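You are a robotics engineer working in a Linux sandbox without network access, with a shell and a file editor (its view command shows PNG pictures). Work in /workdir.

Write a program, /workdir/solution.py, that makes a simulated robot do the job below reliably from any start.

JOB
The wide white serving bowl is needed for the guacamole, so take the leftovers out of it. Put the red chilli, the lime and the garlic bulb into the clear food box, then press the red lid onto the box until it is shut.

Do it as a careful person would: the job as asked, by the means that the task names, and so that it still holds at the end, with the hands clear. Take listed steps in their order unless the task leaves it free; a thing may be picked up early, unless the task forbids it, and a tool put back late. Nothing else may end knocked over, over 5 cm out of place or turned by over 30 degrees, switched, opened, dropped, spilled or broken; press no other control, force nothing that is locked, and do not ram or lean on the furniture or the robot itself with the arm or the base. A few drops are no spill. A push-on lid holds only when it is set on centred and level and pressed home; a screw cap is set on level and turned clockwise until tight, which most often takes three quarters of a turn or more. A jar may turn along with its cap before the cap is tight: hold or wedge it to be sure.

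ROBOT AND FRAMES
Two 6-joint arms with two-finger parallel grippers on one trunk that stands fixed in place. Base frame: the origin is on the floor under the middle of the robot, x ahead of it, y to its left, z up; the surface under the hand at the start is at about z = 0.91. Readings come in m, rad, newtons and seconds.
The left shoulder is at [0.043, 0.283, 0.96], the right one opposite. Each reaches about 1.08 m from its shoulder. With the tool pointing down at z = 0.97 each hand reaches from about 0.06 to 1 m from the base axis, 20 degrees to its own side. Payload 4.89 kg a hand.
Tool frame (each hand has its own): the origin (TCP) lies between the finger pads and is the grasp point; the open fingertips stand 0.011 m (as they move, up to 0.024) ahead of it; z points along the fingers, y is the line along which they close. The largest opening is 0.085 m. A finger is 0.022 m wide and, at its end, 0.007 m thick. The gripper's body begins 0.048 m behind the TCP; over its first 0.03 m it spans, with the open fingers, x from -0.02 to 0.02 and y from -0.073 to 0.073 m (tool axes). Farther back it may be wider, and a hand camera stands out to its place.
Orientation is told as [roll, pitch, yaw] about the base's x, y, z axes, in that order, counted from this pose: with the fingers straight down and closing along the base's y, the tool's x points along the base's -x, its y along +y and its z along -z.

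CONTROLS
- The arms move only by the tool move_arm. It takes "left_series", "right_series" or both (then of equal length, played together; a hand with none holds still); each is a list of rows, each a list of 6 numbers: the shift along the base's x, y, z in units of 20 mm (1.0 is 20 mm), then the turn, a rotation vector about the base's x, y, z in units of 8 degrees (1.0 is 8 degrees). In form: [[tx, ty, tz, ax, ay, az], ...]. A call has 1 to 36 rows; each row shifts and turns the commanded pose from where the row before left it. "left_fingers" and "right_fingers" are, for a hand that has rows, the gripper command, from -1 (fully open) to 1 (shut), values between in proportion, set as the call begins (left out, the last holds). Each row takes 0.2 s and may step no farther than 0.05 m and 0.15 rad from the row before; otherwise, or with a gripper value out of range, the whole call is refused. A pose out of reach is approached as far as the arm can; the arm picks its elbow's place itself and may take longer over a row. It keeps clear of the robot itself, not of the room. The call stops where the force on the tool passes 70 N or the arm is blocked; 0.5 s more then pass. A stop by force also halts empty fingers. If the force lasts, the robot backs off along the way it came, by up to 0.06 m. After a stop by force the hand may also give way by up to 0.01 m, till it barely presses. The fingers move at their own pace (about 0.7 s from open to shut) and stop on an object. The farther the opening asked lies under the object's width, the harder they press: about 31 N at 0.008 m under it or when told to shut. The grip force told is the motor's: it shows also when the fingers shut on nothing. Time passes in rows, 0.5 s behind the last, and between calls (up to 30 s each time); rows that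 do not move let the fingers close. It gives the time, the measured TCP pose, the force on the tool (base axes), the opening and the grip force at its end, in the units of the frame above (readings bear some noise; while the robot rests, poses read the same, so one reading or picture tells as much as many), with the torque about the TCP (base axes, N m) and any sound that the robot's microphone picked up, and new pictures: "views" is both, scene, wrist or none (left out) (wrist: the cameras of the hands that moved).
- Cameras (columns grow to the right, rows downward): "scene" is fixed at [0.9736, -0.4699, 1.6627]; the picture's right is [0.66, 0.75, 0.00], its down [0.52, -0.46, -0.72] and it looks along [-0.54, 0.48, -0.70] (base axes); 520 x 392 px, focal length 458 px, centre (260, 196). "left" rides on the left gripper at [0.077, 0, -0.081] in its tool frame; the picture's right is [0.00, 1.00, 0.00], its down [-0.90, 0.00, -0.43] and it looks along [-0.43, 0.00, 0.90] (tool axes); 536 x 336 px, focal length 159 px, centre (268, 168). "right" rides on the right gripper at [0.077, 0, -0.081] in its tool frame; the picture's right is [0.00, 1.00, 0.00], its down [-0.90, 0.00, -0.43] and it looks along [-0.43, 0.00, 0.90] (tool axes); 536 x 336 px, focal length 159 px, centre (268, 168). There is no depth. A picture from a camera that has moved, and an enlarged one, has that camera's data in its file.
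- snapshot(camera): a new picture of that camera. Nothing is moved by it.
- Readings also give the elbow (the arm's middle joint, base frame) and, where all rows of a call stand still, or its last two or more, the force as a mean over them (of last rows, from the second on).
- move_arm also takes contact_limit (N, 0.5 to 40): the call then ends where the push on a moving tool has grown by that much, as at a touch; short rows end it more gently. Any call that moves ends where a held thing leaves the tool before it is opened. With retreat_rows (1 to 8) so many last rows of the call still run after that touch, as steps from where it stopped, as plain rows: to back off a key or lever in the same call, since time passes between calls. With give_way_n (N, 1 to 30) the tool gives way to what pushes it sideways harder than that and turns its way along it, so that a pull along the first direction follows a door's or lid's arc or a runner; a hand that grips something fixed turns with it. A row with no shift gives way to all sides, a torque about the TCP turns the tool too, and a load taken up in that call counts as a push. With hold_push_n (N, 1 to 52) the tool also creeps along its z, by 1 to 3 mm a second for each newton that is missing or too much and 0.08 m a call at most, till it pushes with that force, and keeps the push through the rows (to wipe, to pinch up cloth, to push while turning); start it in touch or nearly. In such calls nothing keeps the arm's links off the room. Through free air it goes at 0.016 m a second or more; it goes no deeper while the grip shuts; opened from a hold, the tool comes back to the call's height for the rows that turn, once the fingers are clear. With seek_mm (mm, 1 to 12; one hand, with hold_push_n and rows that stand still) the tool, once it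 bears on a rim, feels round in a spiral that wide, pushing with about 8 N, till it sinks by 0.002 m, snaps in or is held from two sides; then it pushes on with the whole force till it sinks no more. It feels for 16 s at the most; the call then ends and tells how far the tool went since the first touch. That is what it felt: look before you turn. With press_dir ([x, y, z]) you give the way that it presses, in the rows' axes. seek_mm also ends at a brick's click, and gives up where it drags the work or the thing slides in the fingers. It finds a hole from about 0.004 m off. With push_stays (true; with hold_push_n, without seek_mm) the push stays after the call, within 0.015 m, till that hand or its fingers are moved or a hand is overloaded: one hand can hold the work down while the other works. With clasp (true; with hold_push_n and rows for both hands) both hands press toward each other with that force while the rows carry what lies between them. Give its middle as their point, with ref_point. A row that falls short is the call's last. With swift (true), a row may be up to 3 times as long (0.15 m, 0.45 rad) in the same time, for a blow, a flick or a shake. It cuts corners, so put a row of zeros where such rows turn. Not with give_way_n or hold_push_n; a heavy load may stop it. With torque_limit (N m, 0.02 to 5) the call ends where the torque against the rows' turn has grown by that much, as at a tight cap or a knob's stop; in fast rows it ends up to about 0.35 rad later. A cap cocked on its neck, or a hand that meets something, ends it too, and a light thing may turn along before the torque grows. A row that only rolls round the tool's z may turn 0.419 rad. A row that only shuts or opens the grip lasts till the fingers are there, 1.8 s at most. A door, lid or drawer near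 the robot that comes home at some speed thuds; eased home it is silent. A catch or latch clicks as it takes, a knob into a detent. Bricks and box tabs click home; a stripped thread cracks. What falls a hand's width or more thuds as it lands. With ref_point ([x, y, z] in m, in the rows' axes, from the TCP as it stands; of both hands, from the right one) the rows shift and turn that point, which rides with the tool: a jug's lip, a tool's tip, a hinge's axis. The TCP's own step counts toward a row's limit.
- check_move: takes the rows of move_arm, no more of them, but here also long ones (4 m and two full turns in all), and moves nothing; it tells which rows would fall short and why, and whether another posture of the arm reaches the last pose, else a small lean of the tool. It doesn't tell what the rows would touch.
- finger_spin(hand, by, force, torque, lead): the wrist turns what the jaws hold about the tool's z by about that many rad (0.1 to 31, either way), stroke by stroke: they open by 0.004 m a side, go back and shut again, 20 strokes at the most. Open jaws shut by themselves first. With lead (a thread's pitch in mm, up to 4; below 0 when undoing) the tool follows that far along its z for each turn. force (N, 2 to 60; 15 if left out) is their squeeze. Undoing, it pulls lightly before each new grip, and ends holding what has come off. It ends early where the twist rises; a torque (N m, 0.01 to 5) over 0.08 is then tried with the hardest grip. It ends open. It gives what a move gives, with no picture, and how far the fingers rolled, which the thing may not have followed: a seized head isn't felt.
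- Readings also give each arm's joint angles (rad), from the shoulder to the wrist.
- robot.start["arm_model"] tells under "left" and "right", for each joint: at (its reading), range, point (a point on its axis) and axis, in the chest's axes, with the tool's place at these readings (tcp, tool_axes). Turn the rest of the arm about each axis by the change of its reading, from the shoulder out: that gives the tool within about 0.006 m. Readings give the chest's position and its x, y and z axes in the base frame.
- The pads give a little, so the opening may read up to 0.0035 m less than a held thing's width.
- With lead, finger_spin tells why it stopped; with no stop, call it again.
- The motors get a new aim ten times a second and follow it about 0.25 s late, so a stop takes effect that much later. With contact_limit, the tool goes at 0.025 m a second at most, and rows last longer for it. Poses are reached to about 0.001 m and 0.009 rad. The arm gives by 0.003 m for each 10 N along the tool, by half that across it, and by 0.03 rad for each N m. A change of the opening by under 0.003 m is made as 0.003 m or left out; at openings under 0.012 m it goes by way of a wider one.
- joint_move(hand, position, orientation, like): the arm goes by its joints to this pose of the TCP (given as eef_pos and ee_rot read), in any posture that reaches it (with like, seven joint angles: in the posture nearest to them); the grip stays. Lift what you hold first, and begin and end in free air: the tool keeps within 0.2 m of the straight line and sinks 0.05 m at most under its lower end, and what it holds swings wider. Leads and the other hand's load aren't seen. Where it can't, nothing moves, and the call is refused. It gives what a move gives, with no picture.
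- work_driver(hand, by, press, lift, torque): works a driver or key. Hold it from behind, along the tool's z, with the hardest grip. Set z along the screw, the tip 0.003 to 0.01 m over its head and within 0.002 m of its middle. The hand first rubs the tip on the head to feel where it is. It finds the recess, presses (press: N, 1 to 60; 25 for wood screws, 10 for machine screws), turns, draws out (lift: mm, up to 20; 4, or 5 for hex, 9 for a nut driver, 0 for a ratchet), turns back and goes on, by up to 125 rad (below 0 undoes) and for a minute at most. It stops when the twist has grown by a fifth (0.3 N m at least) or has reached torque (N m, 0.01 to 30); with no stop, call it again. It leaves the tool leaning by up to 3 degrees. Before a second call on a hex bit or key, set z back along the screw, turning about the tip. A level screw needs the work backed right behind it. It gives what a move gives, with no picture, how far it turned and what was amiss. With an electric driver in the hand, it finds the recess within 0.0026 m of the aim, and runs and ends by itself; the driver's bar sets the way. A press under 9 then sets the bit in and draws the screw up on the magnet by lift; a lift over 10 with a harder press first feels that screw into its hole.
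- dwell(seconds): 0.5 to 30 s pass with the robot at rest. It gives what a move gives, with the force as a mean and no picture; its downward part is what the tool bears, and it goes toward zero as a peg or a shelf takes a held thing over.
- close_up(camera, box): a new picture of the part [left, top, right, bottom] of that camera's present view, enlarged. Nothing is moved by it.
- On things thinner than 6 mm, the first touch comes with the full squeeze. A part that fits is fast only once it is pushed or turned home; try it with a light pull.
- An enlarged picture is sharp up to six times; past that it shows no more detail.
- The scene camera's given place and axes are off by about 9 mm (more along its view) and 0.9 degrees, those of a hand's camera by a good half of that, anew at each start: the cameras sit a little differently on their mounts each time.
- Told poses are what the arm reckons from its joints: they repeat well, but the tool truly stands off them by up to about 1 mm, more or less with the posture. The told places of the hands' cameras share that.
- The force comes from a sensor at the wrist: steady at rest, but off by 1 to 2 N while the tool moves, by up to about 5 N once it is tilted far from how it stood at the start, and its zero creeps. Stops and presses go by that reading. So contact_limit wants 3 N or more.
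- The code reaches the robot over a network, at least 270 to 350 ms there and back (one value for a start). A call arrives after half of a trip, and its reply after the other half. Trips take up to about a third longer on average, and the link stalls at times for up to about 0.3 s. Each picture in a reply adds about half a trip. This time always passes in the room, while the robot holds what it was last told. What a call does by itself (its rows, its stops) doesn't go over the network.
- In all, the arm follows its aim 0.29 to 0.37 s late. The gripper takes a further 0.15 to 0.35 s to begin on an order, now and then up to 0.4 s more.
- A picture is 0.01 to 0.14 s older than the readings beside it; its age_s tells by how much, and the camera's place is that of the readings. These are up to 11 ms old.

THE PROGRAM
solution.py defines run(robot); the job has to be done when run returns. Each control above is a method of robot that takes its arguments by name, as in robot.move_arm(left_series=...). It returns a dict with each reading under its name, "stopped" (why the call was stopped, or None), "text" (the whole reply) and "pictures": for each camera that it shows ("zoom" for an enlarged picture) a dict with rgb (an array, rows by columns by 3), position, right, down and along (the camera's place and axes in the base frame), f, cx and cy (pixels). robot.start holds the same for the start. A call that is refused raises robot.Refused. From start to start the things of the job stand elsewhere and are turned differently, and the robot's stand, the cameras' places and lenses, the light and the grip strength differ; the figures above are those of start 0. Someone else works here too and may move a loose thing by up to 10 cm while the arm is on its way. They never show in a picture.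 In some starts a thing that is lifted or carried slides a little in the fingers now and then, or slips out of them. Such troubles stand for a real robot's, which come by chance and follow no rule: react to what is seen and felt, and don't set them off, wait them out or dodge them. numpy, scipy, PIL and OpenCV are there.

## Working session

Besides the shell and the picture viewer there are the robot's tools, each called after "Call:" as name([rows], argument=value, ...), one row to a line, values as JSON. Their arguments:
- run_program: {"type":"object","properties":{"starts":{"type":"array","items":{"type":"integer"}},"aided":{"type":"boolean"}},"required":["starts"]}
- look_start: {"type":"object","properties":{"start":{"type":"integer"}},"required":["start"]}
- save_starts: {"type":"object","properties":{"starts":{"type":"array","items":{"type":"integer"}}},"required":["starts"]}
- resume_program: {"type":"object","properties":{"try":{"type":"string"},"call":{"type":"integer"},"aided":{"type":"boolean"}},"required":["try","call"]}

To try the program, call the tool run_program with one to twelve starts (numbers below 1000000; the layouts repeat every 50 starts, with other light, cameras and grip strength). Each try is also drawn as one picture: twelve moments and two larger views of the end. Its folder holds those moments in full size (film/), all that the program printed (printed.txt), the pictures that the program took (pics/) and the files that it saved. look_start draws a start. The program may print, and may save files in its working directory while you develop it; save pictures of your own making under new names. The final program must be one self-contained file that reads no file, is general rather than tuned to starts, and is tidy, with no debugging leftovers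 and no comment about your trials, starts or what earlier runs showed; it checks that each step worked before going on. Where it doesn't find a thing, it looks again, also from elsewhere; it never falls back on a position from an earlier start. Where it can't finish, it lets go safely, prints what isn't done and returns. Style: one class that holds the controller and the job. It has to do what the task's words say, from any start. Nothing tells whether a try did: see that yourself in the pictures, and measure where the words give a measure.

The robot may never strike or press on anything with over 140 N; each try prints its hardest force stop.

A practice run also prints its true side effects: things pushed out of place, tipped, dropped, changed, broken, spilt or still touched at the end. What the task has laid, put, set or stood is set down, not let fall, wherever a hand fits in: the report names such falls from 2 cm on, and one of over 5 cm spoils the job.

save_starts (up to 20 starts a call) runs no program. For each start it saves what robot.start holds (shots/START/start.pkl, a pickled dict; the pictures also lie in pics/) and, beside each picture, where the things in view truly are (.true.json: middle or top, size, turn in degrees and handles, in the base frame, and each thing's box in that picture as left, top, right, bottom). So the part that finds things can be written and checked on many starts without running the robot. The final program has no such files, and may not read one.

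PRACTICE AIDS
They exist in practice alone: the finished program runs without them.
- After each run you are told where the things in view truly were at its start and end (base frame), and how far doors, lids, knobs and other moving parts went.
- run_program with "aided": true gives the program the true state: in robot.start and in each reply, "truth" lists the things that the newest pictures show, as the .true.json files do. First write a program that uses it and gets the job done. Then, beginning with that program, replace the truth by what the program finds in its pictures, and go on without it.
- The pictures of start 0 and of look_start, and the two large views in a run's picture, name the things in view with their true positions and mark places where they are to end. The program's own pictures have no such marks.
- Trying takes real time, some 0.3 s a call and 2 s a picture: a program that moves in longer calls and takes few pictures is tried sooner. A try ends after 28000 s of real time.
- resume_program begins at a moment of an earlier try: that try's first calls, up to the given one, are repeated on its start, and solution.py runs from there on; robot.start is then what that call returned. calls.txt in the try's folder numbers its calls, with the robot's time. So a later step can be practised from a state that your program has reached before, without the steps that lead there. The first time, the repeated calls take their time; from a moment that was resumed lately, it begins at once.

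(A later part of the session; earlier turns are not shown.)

View /workdir/runs/065_start114/film.png

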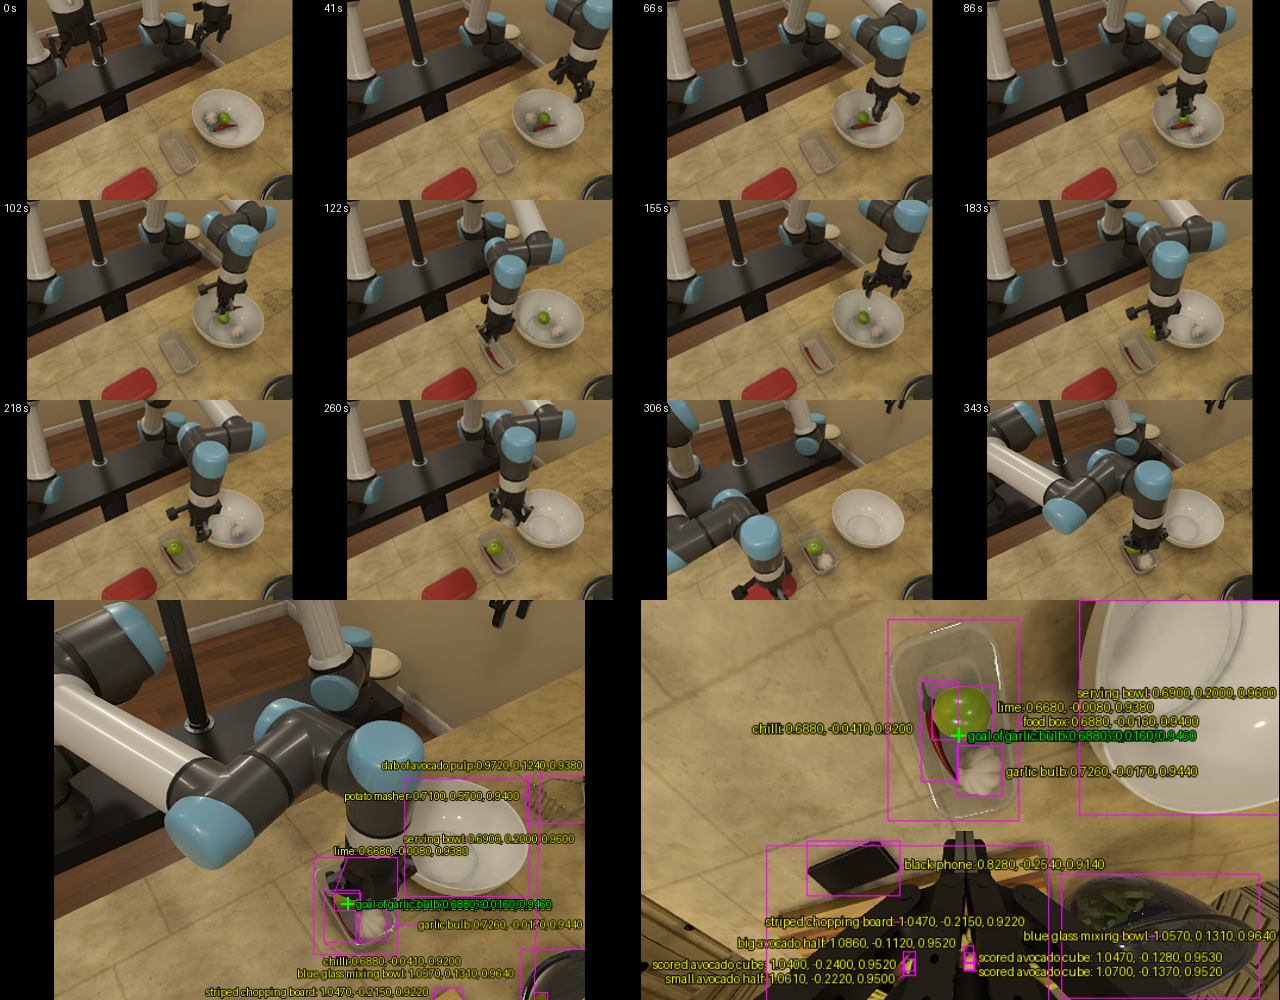

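```bash
cd /workdir && wc -l main.py && grep -n "def \|^class " main.py
```

```text
1375 main.py
75:class LeftoverPacker:
78:    def __init__(self, robot):
97:    def turn(vector):
101:    def turn_between(start, end):
104:    def apart(self, first, second):
109:    def unit(vectors):
113:    def heading(vector):
116:    def attitude(self, yaw, tilt=(0, 0, 0)):
120:    def yaw_and_tilt(self, hand, position, axes):
127:    def middle_yaw(self, hand, position):
132:    def reaches(self, hand, position, axes):
140:    def leaning_pose(self, hand, point, yaw, offset=np.zeros(3)):
150:    def outline(half_length, half_width, radius, spacing=0.003):
166:    def outward(self, name, points, thing=None):
173:    def vessel_at(self, point):
176:    def resting_height(self, name, point):
185:    def balls(name, food):
189:    def carried(food, position, axes):
194:    def within(food, position, axes):
199:    def tip_ahead(opening):
202:    def hand_points(self, opening):
215:    def clearance(self, points, vessel, ignore=None):
229:    def food_clearance(self, points, ignore):
243:    def pose(self, hand):
247:    def opening(self, hand):
250:    def grip_force(self, hand):
253:    def path(self, hand, goals, step):
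266:    def play(self, paths, **options):
281:    def follow_aim(self, hand, end):
288:    def move(self, hand, *goals, step=0.04, opening=None, touch=None):
302:    def shift(self, hand, offset, **options):
305:    def set_fingers(self, hand, opening):
308:    def travel(self, hand, position, axes, **options):
319:    def parking(self, hand):
322:    def park(self, hand):
328:    def make_room(self, hand, position):
334:    def handiest(self, point, preferred):
343:    def view(self, camera, picture, mount=None):
351:    def project(view, points):
355:    def rays(self, view, pixels):
359:    def on_plane(self, view, pixels, height):
364:    def sample(image, pixels):
369:    def grid(area, spacing, height):
374:    def colours(rgb, blur):
379:    def snapshot(self, hand):
382:    def close_up(self, hand, point, radius):
397:    def look_down(self, hand, point, height, yaw=None, **options):
407:    def counter_texture(self, view, grid):
419:    def match_patches(first, second, reach, half=14):
436:    def calibrate(self, hand, pictures):
453:            def misfit(mount):
465:    def contrast(self, name, view):
476:    def search(self, name, views, area, height=None):
502:    def trace_edges(self, name, view, layers, position, axes, reach):
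532:    def fit_outline(self, name, views, start, free=(0, 1, 5), stiffness=0.02):
537:        def moved(values):
542:        def misfit(values):
556:    def rough_lid(self, view):
570:            def placed(values):
573:            def misfit(values):
585:    def fits(self, name, view, area):
599:    def detect(self, name, view, area=WORK_AREA):
611:    def measure(self, name, view):
616:    def has_moved(self, name, hand, tolerance):
623:    def update(self, name, found):
634:    def survey(self, hands, first=None):
646:    def locate(self, name, hand, hands=tuple(SIDE)):
662:    def facing_view(self, view, point, radius):
673:    def food_blobs(self, name, view, in_bowl):
694:    def disc(size):
697:    def round_patches(self, layer, hiding):
720:    def fit_food(self, name, origin, rays, free, start, expected):
728:        def placed(values):
731:        def gaps(food):
738:        def misfit(values):
755:    def spot(self, name, view, point, radius, expected=None):
781:    def note_foods(self, vessel, hand):
790:    def inspect(self, vessel, hand):
794:    def find_food(self, name, first, set_down=False):
816:    def search_counter(self, name, lost_at):
834:    def tilts(*degrees):
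840:    def extent(name, food, way):
845:    def point_on(name, food, along):
848:    def room_at(self, name, position, axes, width, opening):
853:    def can_approach(self, hand, position, axes):
856:    def plan_grasp(self, name, hand):
883:    def squeeze(self, name, hand, width):
894:    def pick(self, name, hand, grasp):
917:    def set_aside(self, wanted, hand):
941:    def release(self):
946:    def let_go(self):
955:    def still_holding(self):
968:    def relief(self, ignore, margin):
978:        def lowest(points, places):
984:    def underside(self, name, food):
992:    def worth(self, name, food, offsets):
1002:    def plan_release(self):
1032:    def check_grip(self):
1041:    def place(self):
1068:    def plan_tuck(self, name, hand, way):
1092:    def tuck(self, name, tolerance):
1110:    def carrier(self, name):
1115:    def pack(self, name):
1146:    def tool_for(grip, lid):
1150:    def seat(self, end):
1155:    def off_seat(self):
1162:    def plan_pinch(self, view, avoid):
1185:    def reachable(self, hand, position, axes):
1191:    def take_lid(self, pinch):
1213:    def lid_in_hand(self, position, axes):
1218:    def carry_lid(self, lid):
1236:    def check_pinch(self, view):
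1244:    def lay_lid(self, end):
1268:    def nudge_lid(self, hand):
1298:    def press_lid(self, hand):
1315:    def close_box(self):
1342:    def look_around(self):
1361:    def run(self):
1374:def run(robot):
```

```bash
cd /workdir && sed -n 1,420p main.py
```

```text
"""Moves a chilli, a lime and a garlic bulb from a bowl into a clear box and presses its lid on.

Lengths are in metres and angles in radians; places are in the robot's base frame.
"""
from itertools import combinations, product
from types import SimpleNamespace as Record

import cv2
import numpy as np
from scipy.ndimage import binary_fill_holes
from scipy.optimize import least_squares
from scipy.spatial.transform import Rotation

UP = np.array([0.0, 0.0, 1.0])
COUNTER = 0.91
WORK_AREA = (0.30, 1.00, -0.62, 0.58)

# The robot.
SIDE = {"left": 1, "right": -1}
TOOL_DOWN = np.diag([-1.0, 1.0, -1.0])
ROW_SHIFT, ROW_TURN, MAX_ROWS = 0.02, np.radians(8), 36
ARM_SPAN, WRIST_ASIDE, WRIST_LINK, TOOL_LENGTH = 0.803, 0.134, 0.1, 0.242
MAX_OPENING = 0.085
TIP_AHEAD = ([0, 0.017, 0.034, 0.051, 0.068, 0.085], [0.0246, 0.0249, 0.0237, 0.0212, 0.0176, 0.0119])
FINGER_THICKNESS = ([0, 0.003, 0.007, 0.03, 0.046, 0.062], [0.0075, 0.0075, 0.013, 0.018, 0.031, 0.037])
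CAMERA_ON_TOOL = np.array([0.077, 0.0, -0.081])
CLEAR_SIGHT = CAMERA_ON_TOOL - (0.02, 0, 0)
FINGER_HALF_WIDTH = 0.011

# Things with a rounded rectangle for an outline: its half length, half width and corner radius,
# the height of the thing's origin, and the (inset, height) of the edges that form its silhouette.
SHAPES = {
    "box": Record(outline=(0.081, 0.045, 0.025), z=COUNTER + 0.058, levels=[(0, 0)]),
    "bowl": Record(outline=(0.1255, 0.1255, 0.1255), z=COUNTER + 0.0995, levels=[(0, 0)]),
    "lid": Record(outline=(0.0848, 0.0488, 0.030), z=COUNTER, levels=[(0, 0), (0, 0.013), (0.001, 0.0155), (0.003, 0.017)]),
}
# The inside of each vessel from floor to rim, as (distance outward from its outline, height).
INSIDES = {
    "box": np.array([(-0.045, 0.004), (-0.013, 0.004), (-0.0058, 0.061)]) + (0, COUNTER),
    "bowl": np.array([(-0.1255, 0.0077), (-0.0755, 0.0077), (-0.0665, 0.0125), (-0.0575, 0.019), (-0.0475, 0.029),
                      (-0.0275, 0.053), (-0.0175, 0.068), (-0.0045, 0.1)]) + (0, COUNTER),
}
BOX_FLOOR, BOX_RIM, BOWL_RIM = INSIDES["box"][0, 1], INSIDES["box"][-1, 1], INSIDES["bowl"][-1, 1]
LID_PANEL, LID_GRIP, LID_RIM_WIDTH, LID_OPENING, LID_FORCE = 0.013, 0.0432, 0.012, 0.024, 38
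LID_SHUT = BOX_RIM - 0.010

# Each food is a chain of balls: (place along its axis, bow to the side, radius). The chilli's stem is at the high end.
CHILLI = np.array([(-0.06, -0.008, 0.0012), (-0.042, -0.001, 0.0033), (-0.026, 0.0032, 0.0048), (-0.008, 0.006, 0.0065),
                   (0.014, 0.0043, 0.0081), (0.028, 0.0015, 0.0078), (0.036, -0.0015, 0.0085), (0.048, -0.001, 0.002), (0.06, -0.001, 0.0015)])
FOODS = {
    "chilli": np.column_stack([np.interp(np.linspace(-0.06, 0.06, 31), CHILLI[:, 0], column) for column in CHILLI.T]),
    "lime": np.array([(-0.008, 0, 0.0208), (-0.004, 0, 0.0232), (0, 0, 0.024), (0.004, 0, 0.0232), (0.008, 0, 0.0208)]),
    "garlic bulb": np.array([(0, 0, 0.026)]),
}
RADIUS = {name: chain[:, 2].max() for name, chain in FOODS.items()}
HALF_LENGTH = {name: chain[-1, 0] + chain[-1, 2] for name, chain in FOODS.items()}
CHILLI_RED_END, CHILLI_FLATNESS = 0.034, 0.36
# How much more room the fingers leave round each food than its balls take.
BERTH = {"chilli": 0.003, "lime": 0.0, "garlic bulb": 0.003}
FOOD_PIXEL = 0.0007
APPROACH, GRASP_ROOM, RELEASE_GAP = 0.1, 0.005, 0.009
# How far the fingertips reach past a food's middle.
GRASP_DEPTH = {"chilli": 0.0065, "lime": 0.009, "garlic bulb": 0.014}
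# The openings asked in turn, counted from a food's width, and the grip force that is enough to carry it.
# Each lies clearly above or under the width, since the gripper does not hold a bare touch steadily.
SQUEEZES = {"chilli": ((0.003, -0.0065, -0.0095), 5), "lime": ((0.002, -0.007, -0.011), 7), "garlic bulb": ((0.006, -0.002, -0.006, -0.01), 10)}
# How far from the box's middle a food lies when it is against a side (chilli) or an end (lime).
TUCKED = {"chilli": 0.024, "lime": 0.037}

# Poses (x, y to the hand's own side, height over the counter, yaw) from which the cameras are calibrated, and spare ones.
LOOKOUTS = (((0.56, 0.24, 0.26, -1.4), (0.52, 0.20, 0.19, 0), (0.56, 0.24, 0.21, 1.4)),
            ((0.50, 0.34, 0.22, 0.7), (0.60, 0.30, 0.24, -0.7), (0.48, 0.24, 0.17, -1.6)))


class LeftoverPacker:
    """Controller, perception and job."""

    def __init__(self, robot):
        self.robot = robot
        self.reading = robot.start
        self.heard = ""
        self.aim = {hand: self.pose(hand) for hand in SIDE}
        chest = np.array(robot.start["chest position"])
        self.base = {hand: chest + robot.start["arm_model"][hand]["point"][0] for hand in SIDE}
        self.mount = {camera: np.zeros(6) for camera in SIDE}
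        self.camera_axes = {hand: self.pose(hand)[1].T @ self.view(hand, robot.start["pictures"][hand]).axes for hand in SIDE}
        self.tone = {}
        self.things = {}
        self.foods = {}
        self.held = None
        self.missed_at = np.zeros(3)
        self.undone = [*FOODS, "lid"]

    # ------------------------------------------------------------------ geometry

    @staticmethod
    def turn(vector):
        return Rotation.from_rotvec(vector).as_matrix()

    @staticmethod
    def turn_between(start, end):
        return Rotation.from_matrix(end @ start.T).as_rotvec()

    def apart(self, first, second):
        """The distance between two poses, with the turn counted at a lever of a hand's breadth."""
        return np.linalg.norm(first[0] - second[0]) + 0.08 * np.linalg.norm(self.turn_between(first[1], second[1]))

    @staticmethod
    def unit(vectors):
        return vectors / np.maximum(np.linalg.norm(vectors, axis=-1, keepdims=True), 1e-9)

    @staticmethod
    def heading(vector):
        return np.arctan2(vector[1], vector[0])

    def attitude(self, yaw, tilt=(0, 0, 0)):
        """Tool axes: fingers down, turned by yaw, then leaned by a level rotation vector."""
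        return self.turn(np.array(tilt, float)) @ self.turn(yaw * UP) @ TOOL_DOWN

    def yaw_and_tilt(self, hand, position, axes):
        """The inverse of attitude, with the yaw counted within the range of the last joint."""
        tilt = self.unit(np.cross(UP, -axes[:, 2])) * np.arccos(np.clip(-axes[2, 2], -1, 1))
        yaw = self.heading((self.turn(-tilt) @ axes @ TOOL_DOWN)[:, 0])
        middle = self.middle_yaw(hand, position)
        return middle + (yaw - middle + np.pi) % (2 * np.pi) - np.pi, tilt

    def middle_yaw(self, hand, position):
        """The direction in which the arm points when its wrist is over this place."""
        out = position - self.base[hand]
        return self.heading(out) + SIDE[hand] * np.arcsin(min(1, WRIST_ASIDE / np.hypot(out[0], out[1])))

    def reaches(self, hand, position, axes):
        wrist = position - TOOL_LENGTH * axes[:, 2]
        middle = self.middle_yaw(hand, wrist)
        aside = np.array([-np.sin(middle), np.cos(middle), 0])
        forearm_end = wrist + SIDE[hand] * WRIST_ASIDE * aside - WRIST_LINK * self.unit(np.cross(axes[:, 2], aside))
        span = np.linalg.norm(forearm_end - self.base[hand])
        return 0.2 < span < ARM_SPAN and axes[:2, 0] @ [np.cos(middle), np.sin(middle)] < 0.85

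    def leaning_pose(self, hand, point, yaw, offset=np.zeros(3)):
        """The most upright pose in reach that puts the tool point `offset` at `point`."""
        middle = self.middle_yaw(hand, point)
        for lean in np.radians(np.arange(0, 41, 4)):
            axes = self.attitude(yaw, lean * np.array([np.sin(middle), -np.cos(middle), 0]))
            if self.reaches(hand, point - axes @ offset, axes):
                break
        return point - axes @ offset, axes

    @staticmethod
    def outline(half_length, half_width, radius, spacing=0.003):
        """Points round a rounded rectangle and their outward normals."""
        points, normals = [], []
        core = np.array([half_length, half_width]) - radius
        corners = core * [(1, 1), (-1, 1), (-1, -1), (1, -1), (1, 1)]
        for k in range(4):
            count = round(radius * np.pi / 2 / spacing)
            for angle in (k + (np.arange(count) + 0.5) / count) * np.pi / 2:
                normals.append((np.cos(angle), np.sin(angle), 0))
                points.append((*corners[k], 0))
            count = round(np.linalg.norm(corners[k + 1] - corners[k]) / spacing)
            for step in range(count):
                normals.append((-np.sin(k * np.pi / 2), np.cos(k * np.pi / 2), 0))
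                points.append((*(corners[k] + (corners[k + 1] - corners[k]) * (step + 0.5) / count), 0))
        return np.array(points) + radius * np.array(normals), np.array(normals)

    def outward(self, name, points, thing=None):
        """How far points lie outside a thing's outline, seen from above."""
        half_length, half_width, radius = SHAPES[name].outline
        thing = thing or self.things[name]
        over = np.abs(((points - thing.position) @ thing.axes)[..., :2]) - (half_length - radius, half_width - radius)
        return np.linalg.norm(np.maximum(over, 0), axis=-1) + np.minimum(over.max(-1), 0) - radius

    def vessel_at(self, point):
        return next((name for name in INSIDES if name in self.things and self.outward(name, point) < -0.006), None)

    def resting_height(self, name, point):
        """The height of a food's middle when it lies at this place."""
        radius, vessel = RADIUS[name], self.vessel_at(point)
        if vessel != "bowl":
            return radius + (BOX_FLOOR if vessel else COUNTER)
        across = np.linspace(-radius, radius, 21)
        return (np.interp(self.outward("bowl", point) + across, *INSIDES["bowl"].T) + np.sqrt(np.maximum(radius ** 2 - across ** 2, 0))).max()

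    @staticmethod
    def balls(name, food):
        return food.centre + FOODS[name][:, :2] @ [food.axis, food.bow], FOODS[name][:, 2]

    @staticmethod
    def carried(food, position, axes):
        """A food's pose, given in a frame, in the base frame."""
        return Record(centre=position + axes @ food.centre, axis=axes @ food.axis, bow=axes @ food.bow)

    @staticmethod
    def within(food, position, axes):
        """The inverse of carried."""
        return Record(centre=(food.centre - position) @ axes, axis=food.axis @ axes, bow=food.bow @ axes)

    @staticmethod
    def tip_ahead(opening):
        return np.interp(opening, *TIP_AHEAD)

    def hand_points(self, opening):
        """Points on the surface of the fingers, their links, the gripper's body and the camera, in the tool frame."""
        tip, points = self.tip_ahead(opening), []
        for side, x in product((-1, 1), (-1, 0, 1)):
            for back in np.arange(0, 0.063, 0.005):
                points.append((x * 0.009, side * (opening / 2 + np.interp(back, *FINGER_THICKNESS)), tip - back))
            for back, out, half in ((0, 0, 0.011), (0, 0.007, 0.011), (0.015, 0.007, 0.011), (0.03, 0.007, 0.011),
                                    (0.042, 0.012, 0.0195), (0.056, 0.012, 0.0195)):
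                points.append((x * half, side * (opening / 2 + out), tip - back))
            points += [(x * 0.01, side * 0.069, -0.07), (x * 0.037, side * 0.025, -0.08)]
            points.append(CAMERA_ON_TOOL + (x * 0.024, side * 0.024, 0.012))
        return np.array(points)

    def clearance(self, points, vessel, ignore=None):
        """Distance of points from the counter, the vessels and the foods; the work is done inside `vessel`."""
        height = points[..., 2]
        gap = height - COUNTER
        for name, profile in INSIDES.items():
            outward = self.outward(name, points)
            if name == vessel:
                along = self.unit(np.diff(profile, axis=0))
                free = ((height[..., None] - profile[:-1, 1]) * along[:, 0] - (outward[..., None] - profile[:-1, 0]) * along[:, 1]).min(-1)
            else:
                free = outward
            gap = np.minimum(gap, np.maximum(free, height - profile[-1, 1]))
        return np.minimum(gap, self.food_clearance(points, ignore))

    def food_clearance(self, points, ignore):
        """Distance of points from the foods, allowing for ends that stand higher than is seen from above."""
        gap = np.full(points.shape[:-1], np.inf)
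        for name, food in self.foods.items():
            if name != ignore:
                centres, radii = self.balls(name, food)
                for centre, radius in zip(centres[::2], radii[::2]):
                    offset = abs(points - centre)
                    offset[..., 2] = np.maximum(offset[..., 2] - 0.25 * np.linalg.norm(centre - food.centre), 0)
                    gap = np.minimum(gap, np.linalg.norm(offset, axis=-1) - radius - BERTH[name])
        return gap

    # ------------------------------------------------------------------ motion

    def pose(self, hand):
        axes = Rotation.from_euler("xyz", self.reading[hand + "_ee_rot"]).as_matrix() @ TOOL_DOWN
        return np.array(self.reading[hand + "_eef_pos"]), axes

    def opening(self, hand):
        return self.reading[hand + "_width"]

    def grip_force(self, hand):
        return self.reading[hand + "_finger_force"]

    def path(self, hand, goals, step):
        """Poses, one for each row, from the commanded pose through the goals."""
        poses = [self.aim[hand]]
        for position, axes in goals:
            start = poses[-1][0]
            yaw0, tilt0 = self.yaw_and_tilt(hand, *poses[-1])
            yaw1, tilt1 = self.yaw_and_tilt(hand, position, axes)
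            angle = abs(yaw1 - yaw0) + np.linalg.norm(tilt1 - tilt0)
            count = int(max(np.linalg.norm(position - start) / step, angle / 0.14)) + 1
            for part in np.arange(1, count + 1) / count:
                poses.append((start + part * (position - start), self.attitude(yaw0 + part * (yaw1 - yaw0), tilt0 + part * (tilt1 - tilt0))))
        return poses

    def play(self, paths, **options):
        """Runs the hands along their paths together; tells whether they came to the end."""
        length = max(len(poses) for poses in paths.values())
        paths = {hand: poses + poses[-1:] * (length - len(poses)) for hand, poses in paths.items()}
        for first in range(0, length - 1, MAX_ROWS):
            parts = {hand: poses[first:first + MAX_ROWS + 1] for hand, poses in paths.items()}
            series = {hand + "_series": [[*((b[0] - a[0]) / ROW_SHIFT).tolist(), *(self.turn_between(a[1], b[1]) / ROW_TURN).tolist()]
                                         for a, b in zip(poses, poses[1:])] for hand, poses in parts.items()}
            self.reading = self.robot.move_arm(**series, **options)
            self.heard += " ".join(line for line in self.reading["text"].splitlines() if line.startswith("heard"))
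            arrived = [self.follow_aim(hand, poses[-1]) for hand, poses in parts.items()]
            if self.reading["stopped"] or not all(arrived):
                return False
        return True

    def follow_aim(self, hand, end):
        """Keeps the commanded pose from drifting off the measured one; tells whether the hand came to the path's end."""
        (position, axes), (goal, goal_axes) = self.pose(hand), end
        miss, twist = np.linalg.norm(goal - position), np.linalg.norm(self.turn_between(goal_axes, axes))
        self.aim[hand] = (goal if miss < 0.0012 else position, goal_axes if twist < 0.012 else axes)
        return miss < 0.005 and twist < 0.03

    def move(self, hand, *goals, step=0.04, opening=None, touch=None):
        """Moves through the goals; with `touch` it ends at a contact of that force. It goes on if a load has only shifted."""
        options = {} if touch is None else {"contact_limit": touch}
        if opening is not None:
            options[hand + "_fingers"] = float(np.clip(1 - 2 * opening / MAX_OPENING, -1, 1))
        for _ in range(3):
            poses = self.path(hand, goals, step)
            if self.play({hand: poses}, **options):
                return True
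            if "held thing" not in (self.reading["stopped"] or "") or not self.still_holding():
                break
            goals = poses[1 + np.argmin([self.apart(pose, self.aim[hand]) for pose in poses[:-1]]):]
        return False

    def shift(self, hand, offset, **options):
        return self.move(hand, (self.aim[hand][0] + offset, self.aim[hand][1]), **options)

    def set_fingers(self, hand, opening):
        self.move(hand, self.aim[hand], opening=opening)

    def travel(self, hand, position, axes, **options):
        """Goes to a pose by a way on which the hand and its load pass over everything."""
        self.make_room(hand, position)
        goals, height = [], BOWL_RIM + (0.045 if self.held is None else 0.07)
        if np.linalg.norm((position - self.aim[hand][0])[:2]) > 0.03 or np.linalg.norm(self.turn_between(axes, self.aim[hand][1])) > 0.3:
            for place, turned in (self.aim[hand], (position, axes)):
                raised = np.append(place[:2], max(place[2], height))
                upright = self.reaches(hand, raised, turned)
                goals.append((raised, turned) if upright else self.leaning_pose(hand, raised, self.yaw_and_tilt(hand, place, turned)[0]))
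        return self.move(hand, *goals, (position, axes), **options)

    def parking(self, hand):
        return np.array([0.42, SIDE[hand] * 0.56, COUNTER + 0.28]), self.attitude(0)

    def park(self, hand):
        position, axes = self.aim[hand]
        if np.linalg.norm(position - self.parking(hand)[0]) > 0.02:
            raised = np.append(position[:2], max(position[2], BOWL_RIM + 0.07))
            self.move(hand, self.leaning_pose(hand, raised, self.yaw_and_tilt(hand, position, axes)[0]), self.parking(hand), step=0.045)

    def make_room(self, hand, position):
        """Parks the other hand if it stands near where this one is going."""
        other = "left" if hand == "right" else "right"
        if SIDE[other] * (self.aim[other][0][1] - position[1]) < 0.45:
            self.park(other)

    def handiest(self, point, preferred):
        """The preferred hand, unless only the other one can work upright at this place."""
        upright = [hand for hand in SIDE if self.reaches(hand, point, self.attitude(self.middle_yaw(hand, point)))]
        if preferred in upright:
            return preferred
        return upright[0] if upright else min(SIDE, key=lambda hand: np.linalg.norm(point - self.base[hand]))

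    # ------------------------------------------------------------------ cameras

    def view(self, camera, picture, mount=None):
        """A picture with its camera's pose, corrected for the error of the mount."""
        mount = self.mount[camera] if mount is None else mount
        axes = Rotation.from_matrix(np.column_stack([picture["right"], picture["down"], picture["along"]])).as_matrix()
        return Record(camera=camera, rgb=picture["rgb"], f=picture["f"], centre=np.array([picture["cx"], picture["cy"]]),
                      origin=picture["position"] + axes @ mount[:3], axes=axes @ self.turn(mount[3:]))

    @staticmethod
    def project(view, points):
        local = (points - view.origin) @ view.axes
        return view.centre + view.f * local[..., :2] / np.maximum(local[..., 2:], 1e-3)

    def rays(self, view, pixels):
        flat = (pixels - view.centre) / view.f
        return self.unit(np.concatenate([flat, np.ones_like(flat[..., :1])], -1) @ view.axes.T)

    def on_plane(self, view, pixels, height):
        rays = self.rays(view, pixels)
        return view.origin + rays * (height - view.origin[2]) / rays[..., 2:]

    @staticmethod
    def sample(image, pixels):
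        pixels = (pixels - 0.5).astype(np.float32)
        return cv2.remap(image, pixels[..., 0], pixels[..., 1], cv2.INTER_LINEAR)

    @staticmethod
    def grid(area, spacing, height):
        x, y = np.meshgrid(np.arange(*area[:2], spacing), np.arange(*area[2:], spacing), indexing="ij")
        return np.stack([x, y, np.full_like(x, height)], -1)

    @staticmethod
    def colours(rgb, blur):
        """Redness, yellowness and brightness as logarithms, which shade leaves the first two of unchanged."""
        logs = np.log(cv2.GaussianBlur(rgb.astype(np.float32), (0, 0), blur) + 6)
        return logs[..., 0] - logs[..., 1], logs[..., :2].mean(-1) - logs[..., 2], logs.mean(-1)

    def snapshot(self, hand):
        return self.robot.snapshot(camera=hand)["pictures"][hand]

    def close_up(self, hand, point, radius):
        """An enlarged view of what lies within `radius` of a point."""
        whole = self.robot.start["pictures"][hand]
        size = np.array(whole["rgb"].shape[1::-1])
        position, axes = self.pose(hand)
        camera = Record(origin=position + axes @ CAMERA_ON_TOOL, axes=axes @ self.camera_axes[hand], f=whole["f"], centre=size / 2)
        pixels = self.project(camera, point + self.outline(radius, radius, radius, 0.02)[0])
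        low, high = np.clip(pixels.min(0), 0, size), np.clip(pixels.max(0), 0, size)
        half = size / 2 * np.clip(((high - low) / size).max(), 1 / 6, 1)
        middle = np.clip((low + high) / 2, half, size - half)
        if half[0] > 0.42 * size[0]:
            return self.view(hand, self.snapshot(hand))
        reply = self.robot.close_up(camera=hand, box=[*(middle - half).tolist(), *(middle + half).tolist()])
        return self.view(hand, reply["pictures"]["zoom"])

    def look_down(self, hand, point, height, yaw=None, **options):
        """Brings the hand's camera over a point, by the least turn and lean that the arm's reach allows."""
        point = np.append(point[:2], height)
        now = self.yaw_and_tilt(hand, *self.aim[hand])[0]
        middle = self.middle_yaw(hand, point)
        yaws = [np.clip(now, middle - 2.3, middle + 2.3) if yaw is None else yaw, *(middle + np.linspace(-2.3, 2.3, 11))]
        poses = [self.leaning_pose(hand, point, choice, CLEAR_SIGHT) for choice in yaws]
        costs = [abs(choice - yaws[0]) + 8 * np.arccos(min(1, -axes[2, 2])) for choice, (_, axes) in zip(yaws, poses)]
        return self.travel(hand, *poses[int(np.argmin(costs))], **options)

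    def counter_texture(self, view, grid):
        """The fine pattern of the bare counter, seen from straight above, and where it is to be seen."""
        rgb = self.sample(view.rgb.astype(np.float32), self.project(view, grid))
        red, yellow, bright = self.colours(rgb, 1.5)
        tone = self.tone[view.camera]
        bare = (abs(red - tone.red) < 0.09) & (abs(yellow - tone.yellow) < 0.19) & (bright > tone.bright - 0.55)
        bare = cv2.erode(bare.astype(np.float32), np.ones((7, 7)))
        grey = np.log(rgb + 6).mean(-1)
        level = cv2.GaussianBlur(grey * bare, (0, 0), 4) / (cv2.GaussianBlur(bare, (0, 0), 4) + 1e-4)
        return np.clip(cv2.GaussianBlur(grey, (0, 0), 0.8) - level, -0.08, 0.08) * bare, bare

    @staticmethod
    def match_patches(first, second, reach, half=14):
        """Rows of (cell in the first texture, matching cell in the second), to a fraction of a cell."""
```

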